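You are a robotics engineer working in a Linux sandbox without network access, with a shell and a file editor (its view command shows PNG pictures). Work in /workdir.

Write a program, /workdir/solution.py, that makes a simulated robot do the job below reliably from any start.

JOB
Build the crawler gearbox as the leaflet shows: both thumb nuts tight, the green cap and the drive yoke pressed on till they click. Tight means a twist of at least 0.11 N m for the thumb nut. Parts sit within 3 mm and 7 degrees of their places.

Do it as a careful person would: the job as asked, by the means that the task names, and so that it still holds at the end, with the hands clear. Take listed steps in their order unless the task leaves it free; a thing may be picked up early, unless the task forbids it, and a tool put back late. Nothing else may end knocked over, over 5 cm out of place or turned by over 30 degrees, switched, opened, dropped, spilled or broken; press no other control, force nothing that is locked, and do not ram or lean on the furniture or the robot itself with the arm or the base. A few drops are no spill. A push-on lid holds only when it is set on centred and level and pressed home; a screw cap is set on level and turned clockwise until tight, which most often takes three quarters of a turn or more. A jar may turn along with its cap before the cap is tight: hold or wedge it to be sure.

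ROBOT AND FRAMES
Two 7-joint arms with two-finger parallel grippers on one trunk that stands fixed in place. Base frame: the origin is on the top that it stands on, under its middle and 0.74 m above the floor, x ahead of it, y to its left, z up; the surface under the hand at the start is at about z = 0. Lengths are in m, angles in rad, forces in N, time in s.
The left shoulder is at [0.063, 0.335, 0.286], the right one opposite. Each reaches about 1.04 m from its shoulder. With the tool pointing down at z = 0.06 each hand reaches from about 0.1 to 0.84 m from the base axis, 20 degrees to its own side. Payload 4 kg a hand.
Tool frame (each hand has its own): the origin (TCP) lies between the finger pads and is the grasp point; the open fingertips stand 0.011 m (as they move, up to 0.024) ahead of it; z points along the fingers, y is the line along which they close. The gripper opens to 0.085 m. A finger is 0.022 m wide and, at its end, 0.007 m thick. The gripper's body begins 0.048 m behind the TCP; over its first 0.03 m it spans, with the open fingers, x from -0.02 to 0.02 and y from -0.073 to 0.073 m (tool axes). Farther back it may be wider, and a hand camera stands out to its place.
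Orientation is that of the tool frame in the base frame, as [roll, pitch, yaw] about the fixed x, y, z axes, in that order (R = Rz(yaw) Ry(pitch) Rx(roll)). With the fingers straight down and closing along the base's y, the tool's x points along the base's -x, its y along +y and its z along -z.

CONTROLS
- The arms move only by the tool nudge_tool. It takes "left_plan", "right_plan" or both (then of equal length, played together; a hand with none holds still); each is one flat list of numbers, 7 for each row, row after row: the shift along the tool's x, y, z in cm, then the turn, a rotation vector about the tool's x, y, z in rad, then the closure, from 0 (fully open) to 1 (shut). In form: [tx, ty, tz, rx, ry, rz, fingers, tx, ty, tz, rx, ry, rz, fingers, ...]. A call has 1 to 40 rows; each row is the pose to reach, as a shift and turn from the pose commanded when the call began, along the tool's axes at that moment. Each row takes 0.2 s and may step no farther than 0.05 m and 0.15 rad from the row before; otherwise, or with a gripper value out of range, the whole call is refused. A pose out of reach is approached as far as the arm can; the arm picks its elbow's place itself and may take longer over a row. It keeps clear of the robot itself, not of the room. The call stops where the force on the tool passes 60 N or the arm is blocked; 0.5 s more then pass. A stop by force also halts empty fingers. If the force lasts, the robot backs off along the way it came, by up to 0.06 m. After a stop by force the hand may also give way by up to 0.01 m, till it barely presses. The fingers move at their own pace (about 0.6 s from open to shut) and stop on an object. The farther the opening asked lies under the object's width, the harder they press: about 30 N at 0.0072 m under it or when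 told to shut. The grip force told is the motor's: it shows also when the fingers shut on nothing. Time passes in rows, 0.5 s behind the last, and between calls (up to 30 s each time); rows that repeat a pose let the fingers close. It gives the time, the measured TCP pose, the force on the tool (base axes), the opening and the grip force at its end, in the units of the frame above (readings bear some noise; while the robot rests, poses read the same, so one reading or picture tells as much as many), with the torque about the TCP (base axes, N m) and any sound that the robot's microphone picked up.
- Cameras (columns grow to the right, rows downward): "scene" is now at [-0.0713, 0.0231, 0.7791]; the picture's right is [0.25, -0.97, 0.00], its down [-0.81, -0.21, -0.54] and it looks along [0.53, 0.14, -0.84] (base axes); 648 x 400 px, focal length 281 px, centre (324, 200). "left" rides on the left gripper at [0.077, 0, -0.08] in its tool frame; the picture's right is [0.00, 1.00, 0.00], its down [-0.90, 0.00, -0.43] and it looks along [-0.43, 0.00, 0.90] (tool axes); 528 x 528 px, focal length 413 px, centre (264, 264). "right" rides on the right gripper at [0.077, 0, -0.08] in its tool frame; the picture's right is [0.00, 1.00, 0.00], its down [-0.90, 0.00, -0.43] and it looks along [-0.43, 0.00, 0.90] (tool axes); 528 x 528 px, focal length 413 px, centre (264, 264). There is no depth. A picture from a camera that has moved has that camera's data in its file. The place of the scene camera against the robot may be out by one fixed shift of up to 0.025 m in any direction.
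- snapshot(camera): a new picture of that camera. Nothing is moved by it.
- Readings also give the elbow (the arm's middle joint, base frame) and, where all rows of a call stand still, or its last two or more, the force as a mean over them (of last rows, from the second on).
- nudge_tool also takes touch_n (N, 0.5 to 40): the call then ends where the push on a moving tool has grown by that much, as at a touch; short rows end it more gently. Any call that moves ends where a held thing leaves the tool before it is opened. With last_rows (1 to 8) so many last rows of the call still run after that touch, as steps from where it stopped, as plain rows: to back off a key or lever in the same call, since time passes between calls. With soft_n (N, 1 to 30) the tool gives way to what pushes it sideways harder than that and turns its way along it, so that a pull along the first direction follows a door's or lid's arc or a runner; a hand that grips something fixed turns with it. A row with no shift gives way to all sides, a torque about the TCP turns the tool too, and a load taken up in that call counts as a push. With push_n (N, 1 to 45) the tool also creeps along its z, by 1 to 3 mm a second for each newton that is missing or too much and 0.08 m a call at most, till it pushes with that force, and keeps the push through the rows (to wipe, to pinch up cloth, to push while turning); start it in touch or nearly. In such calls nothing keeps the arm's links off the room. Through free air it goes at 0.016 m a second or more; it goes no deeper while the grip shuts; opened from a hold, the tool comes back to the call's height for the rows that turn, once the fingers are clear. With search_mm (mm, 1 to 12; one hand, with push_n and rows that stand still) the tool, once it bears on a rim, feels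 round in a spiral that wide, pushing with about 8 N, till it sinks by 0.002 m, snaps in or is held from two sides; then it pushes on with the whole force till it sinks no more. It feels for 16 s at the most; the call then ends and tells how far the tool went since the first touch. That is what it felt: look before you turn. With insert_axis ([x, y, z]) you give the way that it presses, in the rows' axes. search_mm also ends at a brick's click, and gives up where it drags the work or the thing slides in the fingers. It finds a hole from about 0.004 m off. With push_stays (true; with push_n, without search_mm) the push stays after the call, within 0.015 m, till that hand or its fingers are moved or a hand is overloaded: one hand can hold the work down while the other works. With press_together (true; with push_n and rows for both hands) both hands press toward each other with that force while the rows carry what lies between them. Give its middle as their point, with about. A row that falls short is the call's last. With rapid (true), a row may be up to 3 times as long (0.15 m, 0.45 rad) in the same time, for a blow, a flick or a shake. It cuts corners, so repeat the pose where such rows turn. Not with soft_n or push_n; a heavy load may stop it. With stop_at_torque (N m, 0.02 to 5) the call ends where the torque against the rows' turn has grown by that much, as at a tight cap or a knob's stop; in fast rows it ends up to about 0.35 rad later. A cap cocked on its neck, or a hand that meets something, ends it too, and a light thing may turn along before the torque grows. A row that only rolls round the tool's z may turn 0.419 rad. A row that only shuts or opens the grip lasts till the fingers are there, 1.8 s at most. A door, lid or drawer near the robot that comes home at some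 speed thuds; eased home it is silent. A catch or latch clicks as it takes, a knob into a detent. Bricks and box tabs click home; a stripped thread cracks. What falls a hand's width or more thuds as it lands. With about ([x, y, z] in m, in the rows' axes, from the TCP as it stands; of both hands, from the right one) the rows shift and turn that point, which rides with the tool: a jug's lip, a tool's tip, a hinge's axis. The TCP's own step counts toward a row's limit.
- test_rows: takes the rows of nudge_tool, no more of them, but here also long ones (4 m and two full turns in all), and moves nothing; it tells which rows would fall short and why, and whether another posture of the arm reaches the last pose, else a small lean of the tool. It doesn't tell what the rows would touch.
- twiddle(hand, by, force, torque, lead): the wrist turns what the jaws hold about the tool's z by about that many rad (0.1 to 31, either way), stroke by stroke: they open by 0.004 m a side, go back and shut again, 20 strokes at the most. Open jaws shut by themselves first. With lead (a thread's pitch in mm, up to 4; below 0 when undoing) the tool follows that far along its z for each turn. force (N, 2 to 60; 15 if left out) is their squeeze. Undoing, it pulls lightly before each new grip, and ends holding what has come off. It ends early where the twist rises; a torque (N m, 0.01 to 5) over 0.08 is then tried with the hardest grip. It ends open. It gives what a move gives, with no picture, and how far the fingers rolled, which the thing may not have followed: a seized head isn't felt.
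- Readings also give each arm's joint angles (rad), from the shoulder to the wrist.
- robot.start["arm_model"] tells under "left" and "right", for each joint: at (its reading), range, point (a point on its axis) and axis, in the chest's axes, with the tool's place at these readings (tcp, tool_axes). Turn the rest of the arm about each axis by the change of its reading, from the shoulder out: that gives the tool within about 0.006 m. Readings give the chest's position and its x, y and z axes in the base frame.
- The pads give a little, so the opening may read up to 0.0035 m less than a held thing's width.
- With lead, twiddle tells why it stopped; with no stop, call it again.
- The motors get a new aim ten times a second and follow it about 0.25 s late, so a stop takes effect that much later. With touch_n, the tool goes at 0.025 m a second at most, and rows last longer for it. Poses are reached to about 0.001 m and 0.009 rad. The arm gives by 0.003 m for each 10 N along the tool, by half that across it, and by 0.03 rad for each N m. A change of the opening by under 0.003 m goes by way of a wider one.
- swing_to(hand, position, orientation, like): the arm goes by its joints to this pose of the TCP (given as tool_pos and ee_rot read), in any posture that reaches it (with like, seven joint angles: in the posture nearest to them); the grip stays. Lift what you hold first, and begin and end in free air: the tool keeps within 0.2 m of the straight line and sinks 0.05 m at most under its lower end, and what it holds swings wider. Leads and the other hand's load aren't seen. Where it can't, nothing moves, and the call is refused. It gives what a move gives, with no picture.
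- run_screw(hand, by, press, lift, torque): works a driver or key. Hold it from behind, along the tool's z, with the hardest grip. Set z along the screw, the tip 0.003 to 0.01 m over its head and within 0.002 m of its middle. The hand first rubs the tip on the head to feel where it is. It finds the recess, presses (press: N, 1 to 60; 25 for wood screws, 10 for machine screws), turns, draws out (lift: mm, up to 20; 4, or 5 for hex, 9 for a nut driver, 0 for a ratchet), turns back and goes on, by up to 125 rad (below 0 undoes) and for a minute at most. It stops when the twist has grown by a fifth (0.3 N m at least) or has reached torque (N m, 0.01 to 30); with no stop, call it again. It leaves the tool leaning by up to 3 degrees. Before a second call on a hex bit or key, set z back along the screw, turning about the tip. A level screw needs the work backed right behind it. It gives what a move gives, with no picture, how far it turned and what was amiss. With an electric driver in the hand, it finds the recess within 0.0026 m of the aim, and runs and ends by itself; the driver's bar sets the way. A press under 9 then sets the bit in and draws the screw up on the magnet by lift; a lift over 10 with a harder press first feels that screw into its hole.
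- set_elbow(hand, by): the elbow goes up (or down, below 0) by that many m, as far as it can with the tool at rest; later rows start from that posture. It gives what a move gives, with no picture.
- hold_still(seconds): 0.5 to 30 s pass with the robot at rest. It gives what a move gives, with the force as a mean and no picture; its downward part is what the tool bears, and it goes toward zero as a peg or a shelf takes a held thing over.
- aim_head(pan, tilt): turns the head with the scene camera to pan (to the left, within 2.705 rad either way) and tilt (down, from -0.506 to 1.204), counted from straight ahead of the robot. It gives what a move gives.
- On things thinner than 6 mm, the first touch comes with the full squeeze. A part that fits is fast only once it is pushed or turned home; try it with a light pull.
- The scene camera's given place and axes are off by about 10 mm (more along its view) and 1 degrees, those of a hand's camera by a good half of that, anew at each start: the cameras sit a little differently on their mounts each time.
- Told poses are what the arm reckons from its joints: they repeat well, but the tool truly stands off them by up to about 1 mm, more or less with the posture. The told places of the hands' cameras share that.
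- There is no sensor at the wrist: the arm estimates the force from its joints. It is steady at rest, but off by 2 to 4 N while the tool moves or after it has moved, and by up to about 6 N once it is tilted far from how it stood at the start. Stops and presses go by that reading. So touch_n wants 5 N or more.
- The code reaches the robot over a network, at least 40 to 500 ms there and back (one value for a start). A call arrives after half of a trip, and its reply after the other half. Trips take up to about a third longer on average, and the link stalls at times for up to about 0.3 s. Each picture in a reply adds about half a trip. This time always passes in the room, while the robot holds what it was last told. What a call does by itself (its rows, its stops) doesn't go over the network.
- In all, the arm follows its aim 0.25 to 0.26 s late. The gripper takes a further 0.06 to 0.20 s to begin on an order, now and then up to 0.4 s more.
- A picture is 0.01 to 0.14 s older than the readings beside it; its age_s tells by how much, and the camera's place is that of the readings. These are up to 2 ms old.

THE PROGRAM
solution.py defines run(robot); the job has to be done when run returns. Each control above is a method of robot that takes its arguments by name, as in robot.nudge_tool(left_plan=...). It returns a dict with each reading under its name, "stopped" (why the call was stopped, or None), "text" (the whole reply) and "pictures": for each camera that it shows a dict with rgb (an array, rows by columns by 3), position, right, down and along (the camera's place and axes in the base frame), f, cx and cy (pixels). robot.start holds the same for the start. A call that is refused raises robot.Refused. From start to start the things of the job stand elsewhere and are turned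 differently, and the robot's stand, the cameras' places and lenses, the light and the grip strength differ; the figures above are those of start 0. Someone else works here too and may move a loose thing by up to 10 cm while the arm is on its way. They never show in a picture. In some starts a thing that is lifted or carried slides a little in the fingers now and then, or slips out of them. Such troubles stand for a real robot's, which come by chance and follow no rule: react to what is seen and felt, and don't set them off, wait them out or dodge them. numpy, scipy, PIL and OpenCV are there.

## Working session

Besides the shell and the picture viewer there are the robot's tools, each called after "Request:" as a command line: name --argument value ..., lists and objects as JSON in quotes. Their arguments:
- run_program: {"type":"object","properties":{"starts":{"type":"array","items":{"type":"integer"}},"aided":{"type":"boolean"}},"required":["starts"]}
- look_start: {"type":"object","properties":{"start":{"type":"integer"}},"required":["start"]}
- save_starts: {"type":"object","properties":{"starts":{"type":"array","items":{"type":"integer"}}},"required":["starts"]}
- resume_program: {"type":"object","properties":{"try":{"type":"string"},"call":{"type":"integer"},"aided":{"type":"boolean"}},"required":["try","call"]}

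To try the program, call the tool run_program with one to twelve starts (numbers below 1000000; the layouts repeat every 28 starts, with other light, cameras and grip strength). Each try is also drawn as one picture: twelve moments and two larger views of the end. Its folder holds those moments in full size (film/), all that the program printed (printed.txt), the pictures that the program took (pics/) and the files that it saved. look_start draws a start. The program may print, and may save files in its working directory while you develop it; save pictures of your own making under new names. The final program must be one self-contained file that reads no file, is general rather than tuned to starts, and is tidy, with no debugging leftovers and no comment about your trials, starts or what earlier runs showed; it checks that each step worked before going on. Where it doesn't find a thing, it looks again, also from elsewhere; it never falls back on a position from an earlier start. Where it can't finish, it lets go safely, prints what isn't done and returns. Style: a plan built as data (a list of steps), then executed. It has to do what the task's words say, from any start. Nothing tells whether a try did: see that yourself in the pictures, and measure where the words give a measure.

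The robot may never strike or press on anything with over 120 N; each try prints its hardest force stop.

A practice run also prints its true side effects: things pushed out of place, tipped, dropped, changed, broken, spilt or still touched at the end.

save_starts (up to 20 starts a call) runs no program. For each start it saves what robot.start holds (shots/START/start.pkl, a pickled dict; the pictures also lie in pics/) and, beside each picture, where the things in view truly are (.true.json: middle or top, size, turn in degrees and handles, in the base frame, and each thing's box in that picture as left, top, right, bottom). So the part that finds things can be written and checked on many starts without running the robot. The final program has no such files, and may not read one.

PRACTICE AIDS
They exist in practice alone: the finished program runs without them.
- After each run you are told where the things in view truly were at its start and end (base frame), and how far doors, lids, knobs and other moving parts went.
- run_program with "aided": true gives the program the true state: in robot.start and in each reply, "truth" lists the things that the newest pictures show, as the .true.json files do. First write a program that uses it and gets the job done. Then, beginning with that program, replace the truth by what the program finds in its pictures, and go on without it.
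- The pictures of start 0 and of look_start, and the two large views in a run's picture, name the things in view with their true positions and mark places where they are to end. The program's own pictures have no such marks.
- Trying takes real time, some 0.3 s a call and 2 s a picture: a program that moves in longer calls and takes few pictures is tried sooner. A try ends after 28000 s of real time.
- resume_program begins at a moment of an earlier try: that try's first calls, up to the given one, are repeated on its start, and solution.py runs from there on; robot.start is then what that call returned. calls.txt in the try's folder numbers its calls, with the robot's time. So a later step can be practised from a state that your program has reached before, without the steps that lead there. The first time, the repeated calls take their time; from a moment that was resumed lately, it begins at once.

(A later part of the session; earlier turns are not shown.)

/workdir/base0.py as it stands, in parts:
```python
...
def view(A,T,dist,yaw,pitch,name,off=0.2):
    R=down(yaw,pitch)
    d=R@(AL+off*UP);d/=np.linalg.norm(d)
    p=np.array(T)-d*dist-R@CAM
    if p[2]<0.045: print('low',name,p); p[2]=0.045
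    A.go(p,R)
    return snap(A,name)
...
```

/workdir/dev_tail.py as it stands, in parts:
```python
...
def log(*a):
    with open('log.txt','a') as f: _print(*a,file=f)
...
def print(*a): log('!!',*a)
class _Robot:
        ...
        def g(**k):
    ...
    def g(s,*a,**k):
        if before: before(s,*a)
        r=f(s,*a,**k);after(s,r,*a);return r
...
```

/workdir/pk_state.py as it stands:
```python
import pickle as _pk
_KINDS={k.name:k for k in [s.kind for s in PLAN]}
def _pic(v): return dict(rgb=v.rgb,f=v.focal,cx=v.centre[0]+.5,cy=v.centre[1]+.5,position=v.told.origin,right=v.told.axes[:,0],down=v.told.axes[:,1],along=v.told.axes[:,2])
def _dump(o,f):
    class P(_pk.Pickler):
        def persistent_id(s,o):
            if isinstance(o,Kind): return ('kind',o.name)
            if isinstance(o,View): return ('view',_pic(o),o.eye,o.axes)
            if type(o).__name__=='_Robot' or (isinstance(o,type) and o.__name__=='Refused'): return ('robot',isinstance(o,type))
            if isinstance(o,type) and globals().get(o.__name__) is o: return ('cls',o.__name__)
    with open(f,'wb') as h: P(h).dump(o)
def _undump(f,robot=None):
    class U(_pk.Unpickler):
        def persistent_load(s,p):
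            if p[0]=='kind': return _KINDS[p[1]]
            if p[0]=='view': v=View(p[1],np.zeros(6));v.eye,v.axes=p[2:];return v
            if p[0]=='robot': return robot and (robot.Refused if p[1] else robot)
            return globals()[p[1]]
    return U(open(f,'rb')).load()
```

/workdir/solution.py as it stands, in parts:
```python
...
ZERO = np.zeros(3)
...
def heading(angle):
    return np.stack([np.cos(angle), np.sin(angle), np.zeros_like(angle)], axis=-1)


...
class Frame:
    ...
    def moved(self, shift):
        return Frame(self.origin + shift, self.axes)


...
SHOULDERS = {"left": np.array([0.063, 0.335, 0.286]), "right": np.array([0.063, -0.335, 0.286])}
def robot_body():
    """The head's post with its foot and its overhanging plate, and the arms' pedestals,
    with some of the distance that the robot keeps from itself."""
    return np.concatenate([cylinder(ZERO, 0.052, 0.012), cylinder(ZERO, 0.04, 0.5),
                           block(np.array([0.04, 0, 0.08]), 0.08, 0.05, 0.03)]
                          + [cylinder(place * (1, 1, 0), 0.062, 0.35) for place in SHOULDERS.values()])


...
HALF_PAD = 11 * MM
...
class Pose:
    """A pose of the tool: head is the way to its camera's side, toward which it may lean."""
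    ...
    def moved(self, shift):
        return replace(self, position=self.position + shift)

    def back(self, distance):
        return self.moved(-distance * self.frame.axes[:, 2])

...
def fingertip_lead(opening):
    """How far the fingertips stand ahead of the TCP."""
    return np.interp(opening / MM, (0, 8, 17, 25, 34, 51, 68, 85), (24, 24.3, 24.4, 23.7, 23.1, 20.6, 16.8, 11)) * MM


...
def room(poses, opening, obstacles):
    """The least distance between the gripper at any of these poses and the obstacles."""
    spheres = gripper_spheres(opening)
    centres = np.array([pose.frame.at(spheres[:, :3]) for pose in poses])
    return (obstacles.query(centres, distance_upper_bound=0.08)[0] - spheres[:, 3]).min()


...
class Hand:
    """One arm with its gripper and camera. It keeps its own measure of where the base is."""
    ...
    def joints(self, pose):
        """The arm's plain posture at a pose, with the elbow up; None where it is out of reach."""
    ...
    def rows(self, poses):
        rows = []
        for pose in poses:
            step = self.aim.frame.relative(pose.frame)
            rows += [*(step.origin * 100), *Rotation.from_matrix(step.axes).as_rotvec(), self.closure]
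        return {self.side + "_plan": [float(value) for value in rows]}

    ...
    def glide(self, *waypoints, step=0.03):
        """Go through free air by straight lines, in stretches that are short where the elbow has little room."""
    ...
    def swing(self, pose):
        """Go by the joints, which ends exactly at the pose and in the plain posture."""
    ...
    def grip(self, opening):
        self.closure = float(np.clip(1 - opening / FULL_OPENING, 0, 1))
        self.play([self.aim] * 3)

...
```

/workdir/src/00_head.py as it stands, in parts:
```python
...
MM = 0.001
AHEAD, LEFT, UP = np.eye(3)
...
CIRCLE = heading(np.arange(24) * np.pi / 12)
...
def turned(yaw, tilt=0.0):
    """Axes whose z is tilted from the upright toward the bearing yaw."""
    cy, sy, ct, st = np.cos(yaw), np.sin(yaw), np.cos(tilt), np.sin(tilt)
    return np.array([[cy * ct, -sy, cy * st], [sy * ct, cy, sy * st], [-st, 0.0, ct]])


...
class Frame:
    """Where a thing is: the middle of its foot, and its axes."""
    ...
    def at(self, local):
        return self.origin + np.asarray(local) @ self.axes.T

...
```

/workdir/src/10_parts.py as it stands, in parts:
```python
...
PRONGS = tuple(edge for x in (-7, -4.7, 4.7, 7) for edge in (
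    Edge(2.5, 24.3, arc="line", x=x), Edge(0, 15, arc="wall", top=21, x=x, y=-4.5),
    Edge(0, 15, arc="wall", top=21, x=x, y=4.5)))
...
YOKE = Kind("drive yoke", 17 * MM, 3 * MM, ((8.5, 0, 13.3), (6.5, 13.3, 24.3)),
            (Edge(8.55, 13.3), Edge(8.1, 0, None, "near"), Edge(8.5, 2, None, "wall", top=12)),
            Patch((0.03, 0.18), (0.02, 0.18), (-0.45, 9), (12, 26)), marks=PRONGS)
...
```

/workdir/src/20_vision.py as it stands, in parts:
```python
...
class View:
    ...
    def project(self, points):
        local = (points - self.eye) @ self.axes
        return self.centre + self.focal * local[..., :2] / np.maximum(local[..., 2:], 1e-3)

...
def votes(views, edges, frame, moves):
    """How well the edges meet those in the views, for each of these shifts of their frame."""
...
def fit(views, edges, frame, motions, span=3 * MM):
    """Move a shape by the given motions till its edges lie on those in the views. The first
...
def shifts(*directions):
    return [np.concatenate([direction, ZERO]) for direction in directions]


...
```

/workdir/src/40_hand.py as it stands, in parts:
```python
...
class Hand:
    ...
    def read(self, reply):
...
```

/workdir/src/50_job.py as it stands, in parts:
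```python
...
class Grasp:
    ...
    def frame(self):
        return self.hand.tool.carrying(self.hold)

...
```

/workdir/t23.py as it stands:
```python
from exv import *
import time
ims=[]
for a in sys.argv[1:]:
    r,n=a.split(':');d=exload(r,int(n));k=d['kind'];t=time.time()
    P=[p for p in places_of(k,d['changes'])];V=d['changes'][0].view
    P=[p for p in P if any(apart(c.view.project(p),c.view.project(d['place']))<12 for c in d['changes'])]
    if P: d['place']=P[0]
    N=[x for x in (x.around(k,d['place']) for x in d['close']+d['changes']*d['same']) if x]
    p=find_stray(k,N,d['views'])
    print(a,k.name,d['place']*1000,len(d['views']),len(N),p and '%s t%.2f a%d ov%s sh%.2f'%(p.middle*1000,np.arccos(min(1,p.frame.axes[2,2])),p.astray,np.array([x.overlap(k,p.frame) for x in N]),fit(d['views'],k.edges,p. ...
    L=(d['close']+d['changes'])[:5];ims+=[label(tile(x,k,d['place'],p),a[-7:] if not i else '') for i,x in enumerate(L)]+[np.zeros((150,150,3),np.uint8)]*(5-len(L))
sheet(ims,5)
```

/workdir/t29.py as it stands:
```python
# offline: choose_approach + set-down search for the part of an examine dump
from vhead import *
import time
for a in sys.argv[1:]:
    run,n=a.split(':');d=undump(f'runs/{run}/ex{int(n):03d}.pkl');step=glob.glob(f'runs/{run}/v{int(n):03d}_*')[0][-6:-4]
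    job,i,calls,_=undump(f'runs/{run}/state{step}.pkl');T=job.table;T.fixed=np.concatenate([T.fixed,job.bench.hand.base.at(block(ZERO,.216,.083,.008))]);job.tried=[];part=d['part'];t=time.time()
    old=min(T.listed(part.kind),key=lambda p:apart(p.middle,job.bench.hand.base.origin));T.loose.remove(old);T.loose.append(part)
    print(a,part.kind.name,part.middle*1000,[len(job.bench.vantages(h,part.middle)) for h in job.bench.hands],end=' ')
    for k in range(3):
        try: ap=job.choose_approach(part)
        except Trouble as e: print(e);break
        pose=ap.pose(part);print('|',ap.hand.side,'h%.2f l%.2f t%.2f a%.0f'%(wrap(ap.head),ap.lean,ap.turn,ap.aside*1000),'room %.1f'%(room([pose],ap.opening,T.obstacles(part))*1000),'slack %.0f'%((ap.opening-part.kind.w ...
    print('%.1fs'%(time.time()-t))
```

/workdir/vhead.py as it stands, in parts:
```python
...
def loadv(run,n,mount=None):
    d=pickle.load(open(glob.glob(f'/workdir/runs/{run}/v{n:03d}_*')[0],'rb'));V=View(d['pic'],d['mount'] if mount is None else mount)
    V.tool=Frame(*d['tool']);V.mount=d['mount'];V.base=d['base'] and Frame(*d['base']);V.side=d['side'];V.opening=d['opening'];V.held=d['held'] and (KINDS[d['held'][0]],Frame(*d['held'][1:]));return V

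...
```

View /tmp/m.png

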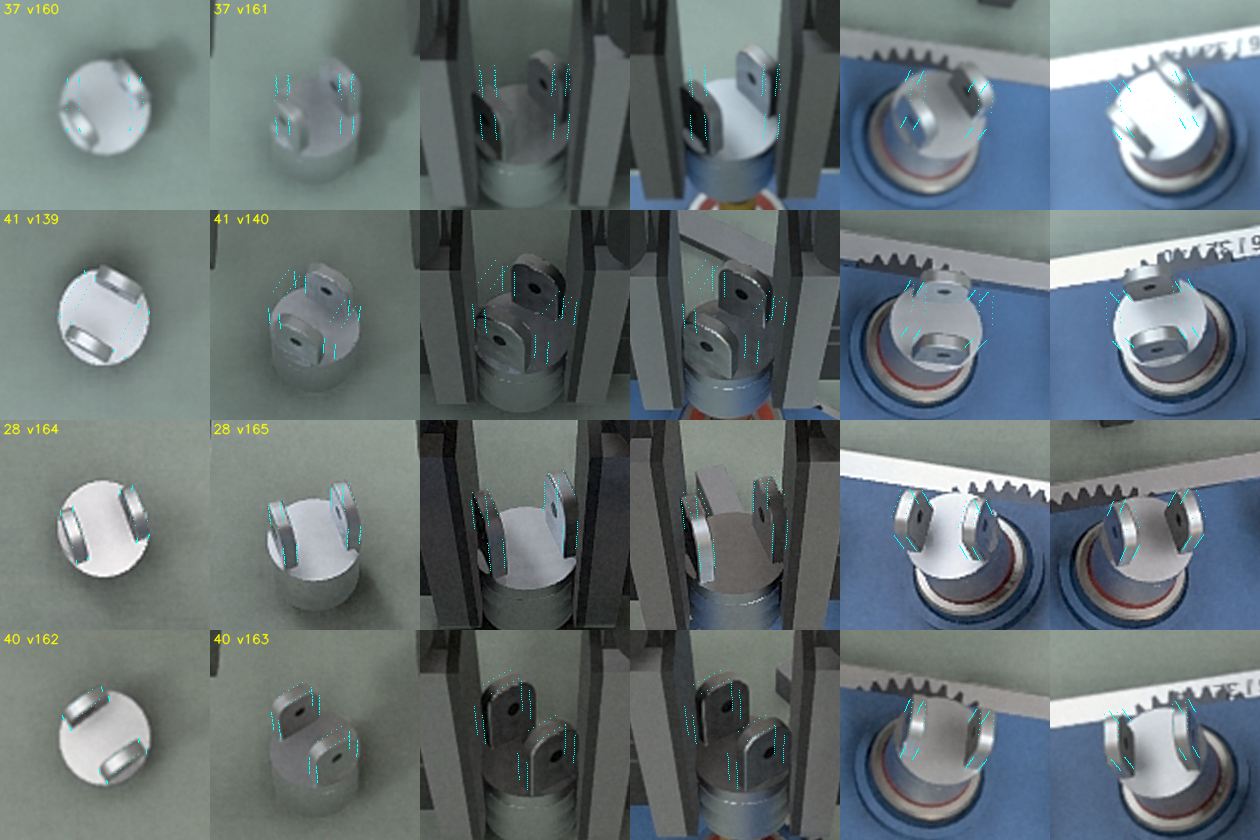

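```bash
cd /workdir; cat > t32.py <<'E'
from vhead import *
def covered(view,points):
    mask=np.zeros(view.rgb.shape[:2],np.uint8);cv2.fillConvexPoly(mask,cv2.convexHull((16*view.project(points)).astype(np.int32)),1,shift=4);return mask.view(bool)
BOX=np.array(list(itertools.product((4.1,7.6),(-5.1,5.1),(13.3,24.5))))*MM
def rough(view,frame):
    if not hasattr(view,'g'): view.g=np.sqrt(np.hypot(*np.gradient(view.image[...,1])))
    face=covered(view,frame.at(7.2*MM*CIRCLE+13.3*MM*UP))
    for s in (-1,1): face&=~covered(view,frame.at(BOX*(s,1,1)))
    return view.g[face].mean() if face.any() else 9
cases=[]
for f in sorted(glob.glob('runs/02[1-9]_*/log.txt')):
    run=f.split('/')[1];L=open(f).read()
    if 'STEP 18' not in L: continue
    L=L.split('STEP 18')[1].split('STEP 19')[0];m=re.findall(r'located v(\d+) \[(.*?)\] yaw (\S+)',L)
    if not m or 'True' not in L: continue
    m=m[-1];n=int(m[0]);F=Frame(np.array(m[1].split(),float)*MM,turned(float(m[2])))
    ns=sorted(int(f.split('/v')[-1][:3]) for f in glob.glob(f'runs/{run}/v*_18.pkl'))
    try: A=[loadv(run,k) for k in (n-1,n)];B=[loadv(run,k) for k in ns[-2:]]
    except Exception as e: continue
    cases.append((run,A,F,B,fit(B,YOKE.edges,Frame(B[0].base.at([OUTPUT,0,.053]),B[0].base.axes),shifts(AHEAD,LEFT,UP))[0]))
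if __name__=='__main__':
  yaws=np.arange(0,180,3)
  for run,A,F,B,G in cases:
    out=[]
    for V,X in ((A,F),(B,G)):
        W=[Frame(X.origin,turned(X.yaw+np.radians(y))) for y in yaws]
        r=np.array([[rough(v,w) for w in W] for v in V]);vo=np.array([votes(V,PRONGS,w,np.zeros((1,3)))[0] for w in W])
        s=lambda a:(yaws[a]+90)%180-90
        far=np.abs((yaws-yaws[r.sum(0).argmin()]+90)%180-90)>25
        out.append('rough %4d %4d both %4d m%.2f votes %4d ratio %4d'%(s(r[0].argmin()),s(r[1].argmin()),s(r.sum(0).argmin()),r.sum(0)[far].min()/r.sum(0).min(),s(vo.argmax()),s((vo/r.sum(0)).argmax())))
    print(run[:3],run[9:].rjust(2),' | '.join(out))
E
python3 t32.py
```

```text
022 10 rough    0    0 both    0 m1.31 votes    0 ratio    0 | rough    3   -6 both   -3 m1.18 votes   -3 ratio   -3
022  4 rough    0    3 both    0 m1.30 votes   -3 ratio   -3 | rough   -3    0 both    0 m1.20 votes    0 ratio    0
022  5 rough   -3   -3 both   -3 m1.31 votes    0 ratio    0 | rough   -3    3 both    3 m1.17 votes    0 ratio    0
022  8 rough    0    0 both    0 m1.29 votes    0 ratio    0 | rough    3   -3 both    3 m1.14 votes    0 ratio    0
024 29 rough    0    0 both    0 m1.22 votes    0 ratio    0 | rough   -3    3 both    0 m1.19 votes    0 ratio    0
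024 33 rough   -3    3 both    3 m1.39 votes    0 ratio    0 | rough   -3    3 both    3 m1.18 votes    0 ratio    0
024 35 rough    3    3 both    3 m1.27 votes    0 ratio    0 | rough   -3   -3 both   -3 m1.24 votes    0 ratio    0
025 39 rough    6    0 both    0 m1.25 votes    0 ratio    0 | rough   -3    6 both    3 m1.19 votes    3 ratio    3
026 28 rough    3    3 both    3 m1.29 votes    0 ratio    0 | rough    6   -3 both    3 m1.18 votes    0 ratio    0
026 30 rough    0    0 both    0 m1.19 votes    0 ratio    0 | rough   -3    0 both   -3 m1.22 votes    0 ratio    0
026 32 rough    3   -6 both    0 m1.37 votes    0 ratio    0 | rough   -6    3 both    0 m1.29 votes   -3 ratio   -3
026 37 rough   39   39 both   39 m1.17 votes    0 ratio   39 | rough   33   36 both   36 m1.46 votes   36 ratio   36
026 40 rough    0    3 both    0 m1.34 votes    0 ratio    0 | rough   -6    0 both   -3 m1.17 votes   -3 ratio   -3
026 41 rough  -90   87 both  -90 m1.25 votes  -87 ratio  -87 | rough  -90  -84 both  -87 m1.35 votes  -87 ratio  -87
```

```bash
cd /workdir; cat exv.py; W=3000 python3 sm.py 026_start36 | tail -1 | cut -c380-1500; python3 t23.py 026_start31:122 026_start31:177 026_start33:79 026_start34:43 026_start38:63 026_start38:70 026_start36:169 026_start36:242
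```

```text
from vhead import *
def exload(run,n):
    d=undump(f'/workdir/runs/{run}/ex{n:03d}.pkl');d['views']=[loadv(run,i) for i in range(d['first'],d['last']+1)]
    d['changes']=[Novelty.since(c.view,e,d.get('el',np.zeros((1,3)))) for c,e in zip(d['changes'],d['earlier'])];d['close']=[Novelty.besides(v,d['points']) for v in d['views']];return d
def tile(N,kind,place,part,size=150,half=None):
    V=N.view;c=V.project(part.middle if part else place);half=half or (kind.reach*1.6+.004)*V.focal/np.linalg.norm(V.eye-place);k=size/(2*half)
    M=np.array([[k,0,size/2-k*c[0]],[0,k,size/2-k*c[1]]]);im=cv2.warpAffine(V.rgb,M,(size,size),flags=cv2.INTER_CUBIC);im=np.clip(255*(im/255.)**0.7,0,255).astype(np.uint8)
    for m,col in ((N.hidden,(0,0,0)),(N.region,(255,0,255))):
        cv2.drawContours(im,cv2.findContours((cv2.warpAffine(m.astype(np.float32),M,(size,size))>.5).astype(np.uint8),cv2.RETR_LIST,cv2.CHAIN_APPROX_NONE)[0],-1,col,1)
    if part:
        for h in kind.hulls: cv2.polylines(im,[cv2.convexHull(((V.project(part.frame.at(h))-c)*k+size/2).astype(np.int32))],True,(0,255,255),1)
        cv2.circle(im,tuple(((V.project(part.frame.at(kind.height*UP))-c)*k+size/2).astype(int).tolist()),3,(255,255,0),-1)
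    return im
if __name__=='__main__':
    ims=[]
    for a in sys.argv[1:]:
        r,n=a.split(':');d=exload(r,int(n));L=(d['close']+d['changes'])[:5]
        ims+=[label(tile(N,d['kind'],d['place'],d['part']),a[-7:] if not i else '') for i,N in enumerate(L)]+[np.zeros((150,150,3),np.uint8)]*(5-len(L))
    sheet(ims,5)
k v212; ex v217[198 50 12]-; loc v235 0.72/0.34; !fingers touched something beside drive yoke; !drive yoke is not seen clearly; seek v237; ex v242 [204 46 9] t0.60 y-0.15 a1; A R h2.99 l0.00 t0.60 s12 #2063; put [185 50 28] h1.42 l0.60; !drive yoke is not where it was; !drive yoke is not seen clearly; seek v245; ex v250 [184 32 8] t1.57 y-1.62 a1; A L h-1.62 l0.45 t-1.57 s12 #2127; put [204 -166 22] h3.09 l-1.12; !drive yoke is not where it was; FAILED drive yoke;
026_start31:122 bearing [209.08  79.05  12.  ] 3 1 None 0.1s
026_start31:177 bearing [ 71.35 272.71  12.  ] 1 0 None 0.0s
026_start33:79 small gear [ 319.56 -413.96   40.  ] 3 2 [ 317.82 -427.92   10.7 ] t1.57 a1 ov[0.92 0.75] sh0.43 0.2s
026_start34:43 bearing [125.21 -13.92   8.  ] 3 2 [119.75 -13.36  11.  ] t1.57 a1 ov[0.86 0.85] sh0.34 0.2s
026_start38:63 short shaft [283.31 -86.79  22.  ] 3 3 [289.73 -91.68  28.89] t1.57 a1 ov[0.99 0.49 0.44] sh0.27 0.3s
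026_start38:70 short shaft [331.08 -70.66   6.  ] 3 5 [333.11 -70.26   4.  ] t1.57 a1 ov[0.95 0.99 0.86 0.96 0.97] sh0.41 0.4s
026_start36:169 drive yoke [199.52  51.11  12.  ] 3 4 None 0.5s
026_start36:242 drive yoke [212.84  43.74  26.  ] 3 4 [204.35  46.1    9.56] t0.60 a1 ov[0.64 0.58 0.58 0.62] sh0.35 0.5s
```

View /tmp/m.png

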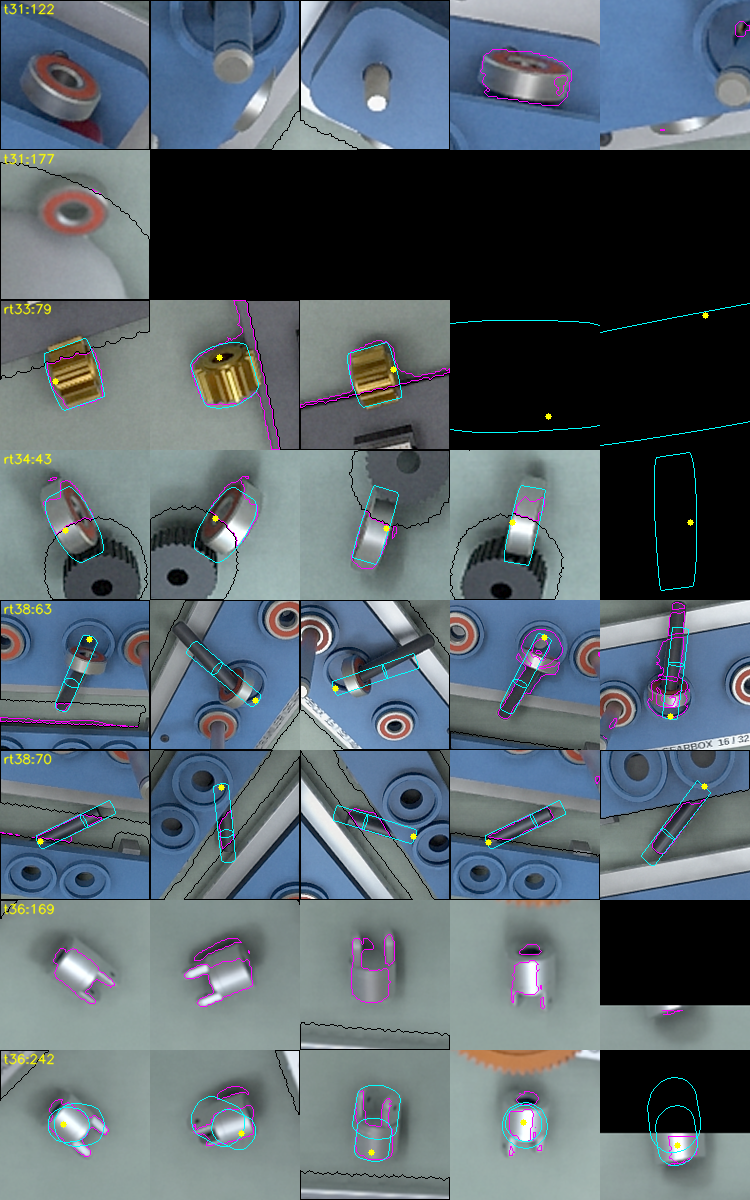

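```bash
cd /workdir; cat src/*.py > solution.py; cat >> solution.py <<'E'
def run(robot):
    out=open('log.txt','w');L,R=Hand(robot,'left'),Hand(robot,'right');ob=cKDTree(robot_body())
    def probe(h,centre,direction,heads,leans,opening):
        h.grip(opening)
        for head,lean in itertools.product(heads,leans):
            ds=np.arange(100,44,-4)*MM
            P=[Pose(centre+d*heading(direction)+(0.002+HALF_PAD*abs(np.sin(lean)))*UP,head,lean).back(fingertip_lead(opening)) for d in ds]
            if not h.joints(P[0].moved(.15*UP)): print(h.side,head,lean,'no joints',file=out);continue
            try: h.swing(P[0].moved(.15*UP))
            except Exception as e: print(h.side,head,lean,str(e)[:100],file=out);continue
            t=robot.test_rows(**h.rows(P))['text']
            m=re.search(r'row (\d+)',t);k=int(m.group(1))-1 if m else len(P)-1
            print(h.side,'w%.0f dir %.2f h%.2f l%.2f'%(opening*1000,direction,head,lean),'d=%.0f'%(ds[k]*1000),'room %.1f'%(room([P[k]],opening,ob)*1000),bool(h.joints(P[k])),t.replace('\n',' ')[:170],file=out,flush=True)
            h.glide(h.aim.moved(.1*UP))
    for h in (L,R): h.swing(Pose(np.array([0.5, 0.33 * h.sign, 0.6]), 0.0, -0.6))
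    R.swing(Pose(np.array([.25,.1,.35]),0.0))
    C=SHOULDERS['left']*(1,1,0)
    probe(R,C,-1.43,(-0.9,),(0.45,0.65),.034);probe(R,C,-0.7,(-0.7,),(0.25,0.45,0.65),.034);probe(R,C,-0.7,(-0.7,),(0.45,),0.0)
    R.swing(Pose(np.array([.25,.1,.35]),0.0))
    probe(R,ZERO,1.2,(1.2,),(0.45,0.65),.034);probe(R,ZERO,0.0,(0.0,),(0.65,),.034)
E
python3 -m pyflakes solution.py
```

```text
python3.13: No module named pyflakes
```

Request:
run_program --starts '[1]'

```text
start 1: the program ran to its end; ended at 61 s after 30 calls; force stops 0; side effects: none; picture: runs/027_start1/film.png
truly, at the start (base frame, m): ball bearing middle [0.102, 0.069, 0.004], turned -18.0 degrees; ball bearing middle [0.444, 0.304, 0.004], turned 80.0 degrees; ball bearing middle [0.305, 0.321, 0.004], turned -2.0 degrees; ball bearing middle [0.177, 0.24, 0.004], turned 127.0 degrees; ball bearing middle [0.112, 0.135, 0.004], turned 148.0 degrees; ball bearing middle [0.186, 0.145, 0.004], turned -47.0 degrees; long shaft middle [0.432, 0.185, 0.039], turned -90.0 degrees; short shaft middle [0.432, 0.14, 0.029], turned -90.0 degrees; output shaft middle [0.432, 0.23, 0.034], turned -90.0 degrees; small gear middle [0.36, 0.268, 0.008], turned 147.0 degrees; idler gear middle [0.136, -0.209, 0.008], turned -70.0 degrees; large gear middle [0.097, -0.001, 0.008], turned 119.0 degrees; spur gear middle [0.379, -0.065, 0.006], turned 45.0 degrees; bearing bridge middle [0.371, 0.093, 0.016], turned -90.0 degrees; spacer middle [0.458, 0.061, 0.012], turned -129.0 degrees; spacer middle [0.374, 0.345, 0.012], turned -121.0 degrees
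truly, at the end (base frame, m): ball bearing middle [0.102, 0.069, 0.004], turned -18.0 degrees; ball bearing middle [0.444, 0.304, 0.004], turned 80.0 degrees; ball bearing middle [0.305, 0.321, 0.004], turned -2.0 degrees; ball bearing middle [0.177, 0.24, 0.004], turned 127.0 degrees; ball bearing middle [0.112, 0.135, 0.004], turned 148.0 degrees; ball bearing middle [0.186, 0.145, 0.004], turned -47.0 degrees; long shaft middle [0.432, 0.185, 0.039], turned -90.0 degrees; output shaft middle [0.432, 0.23, 0.034], turned -90.0 degrees; small gear middle [0.36, 0.268, 0.008], turned 147.0 degrees; idler gear middle [0.136, -0.209, 0.008], turned -70.0 degrees; large gear middle [0.097, -0.001, 0.008], turned 119.0 degrees; bearing bridge middle [0.371, 0.093, 0.016], turned -90.0 degrees; spacer middle [0.458, 0.061, 0.012], turned -129.0 degrees; spacer middle [0.374, 0.345, 0.012], turned -121.0 degrees; thumb nut middle [0.185, 0.068, 0.009], turned 64.0 degrees; drive yoke middle [0.273, -0.176, 0.012], turned -84.0 degrees
```

```bash
cd /workdir; cat runs/027_start1/log.txt
```

```text
right w34 dir -1.43 h-0.90 l0.45 d=60 room -9.8 True right hand would fall short: row 11, 12, 13, 14 (row 11: the arm would meet the robot's body; short by 0.004 m and 0.0 rad; no clear posture reaches the last pose from he
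right w34 dir -1.43 h-0.90 l0.65 d=52 room -8.9 True right hand would fall short: row 13, 14 (row 13: the arm would meet the robot's body; short by 0.007 m and 0.0 rad; no clear posture reaches the last pose from here)
right w34 dir -0.70 h-0.70 l0.25 d=76 room 3.7 False right hand would fall short: row 7, 8, 9, 10, 11, 12, 13, 14 (row 7: the arm would meet the robot's body; short by 0.006 m and 0.0 rad; no clear posture reaches the last 
right w34 dir -0.70 h-0.70 l0.45 d=52 room -5.1 True right hand would fall short: row 13, 14 (row 13: the arm would meet the robot's body; short by 0.006 m and 0.0 rad; no clear posture reaches the last pose from here)
right w34 dir -0.70 h-0.70 l0.65 d=48 room -5.0 True every row is in reach
right w0 dir -0.70 h-0.70 l0.45 d=52 room -8.7 True right hand would fall short: row 13, 14 (row 13: the arm would meet the robot's body; short by 0.006 m and 0.0 rad; no clear posture reaches the last pose from here)
right 1.2 0.45 no joints
right 1.2 0.65 no joints
right w34 dir 0.00 h0.00 l0.65 d=48 room -2.2 True every row is in reach
```

```bash
cd /workdir; ls; wc -l src/*; cat build.sh
```

```text
ba.py
ba2.py
ba3.py
base0.py
base1.py
build.sh
col.py
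crop.py
dev_tail.py
dims.py
dims2.py
exv.py
find1.py
lg.sh
lib0.py
montage.py
old
ortho.py
pics
pk.py
pk_state.py
pool.py
runs
shots
sm.py
solution.py
src
start0
sub.py
t10.py
t11.py
t12.py
t13.py
t14.py
t15.py
t16.py
t17.py
t18.py
t19.py
t2.py
t20.py
t21.py
t22.py
t23.py
t24.py
t25.py
t26.py
t27.py
t28.py
t29.py
t3.py
t30.py
t31.py
t32.py
t4.py
t5.py
t6.py
t7.py
t8.py
t9.py
t_feat.py
t_find.py
t_map.py
vhead.py
  119 src/00_head.py
  204 src/10_parts.py
  170 src/20_vision.py
  172 src/25_find.py
  166 src/27_strays.py
  102 src/30_table.py
  275 src/40_hand.py
  149 src/45_bench.py
  430 src/50_job.py
    8 src/90_run.py
 1795 total
#!/bin/bash
# build.sh [dev LAST [DROP-expr(i,step) [SEED [RESUME [extra code]]]]]
cd /workdir; cat src/*.py > solution.py
if [ "$1" = dev ]; then echo "LAST=${2:-20};DROP=lambda i,step:${3:-0};SEED=${4:-0};RESUME='$5';$6" >> solution.py; cat pk_state.py dev_tail.py >> solution.py; fi
python3 -c "import ast;ast.parse(open('solution.py').read())"; python3 -m pyflakes solution.py 2>/dev/null | head
```

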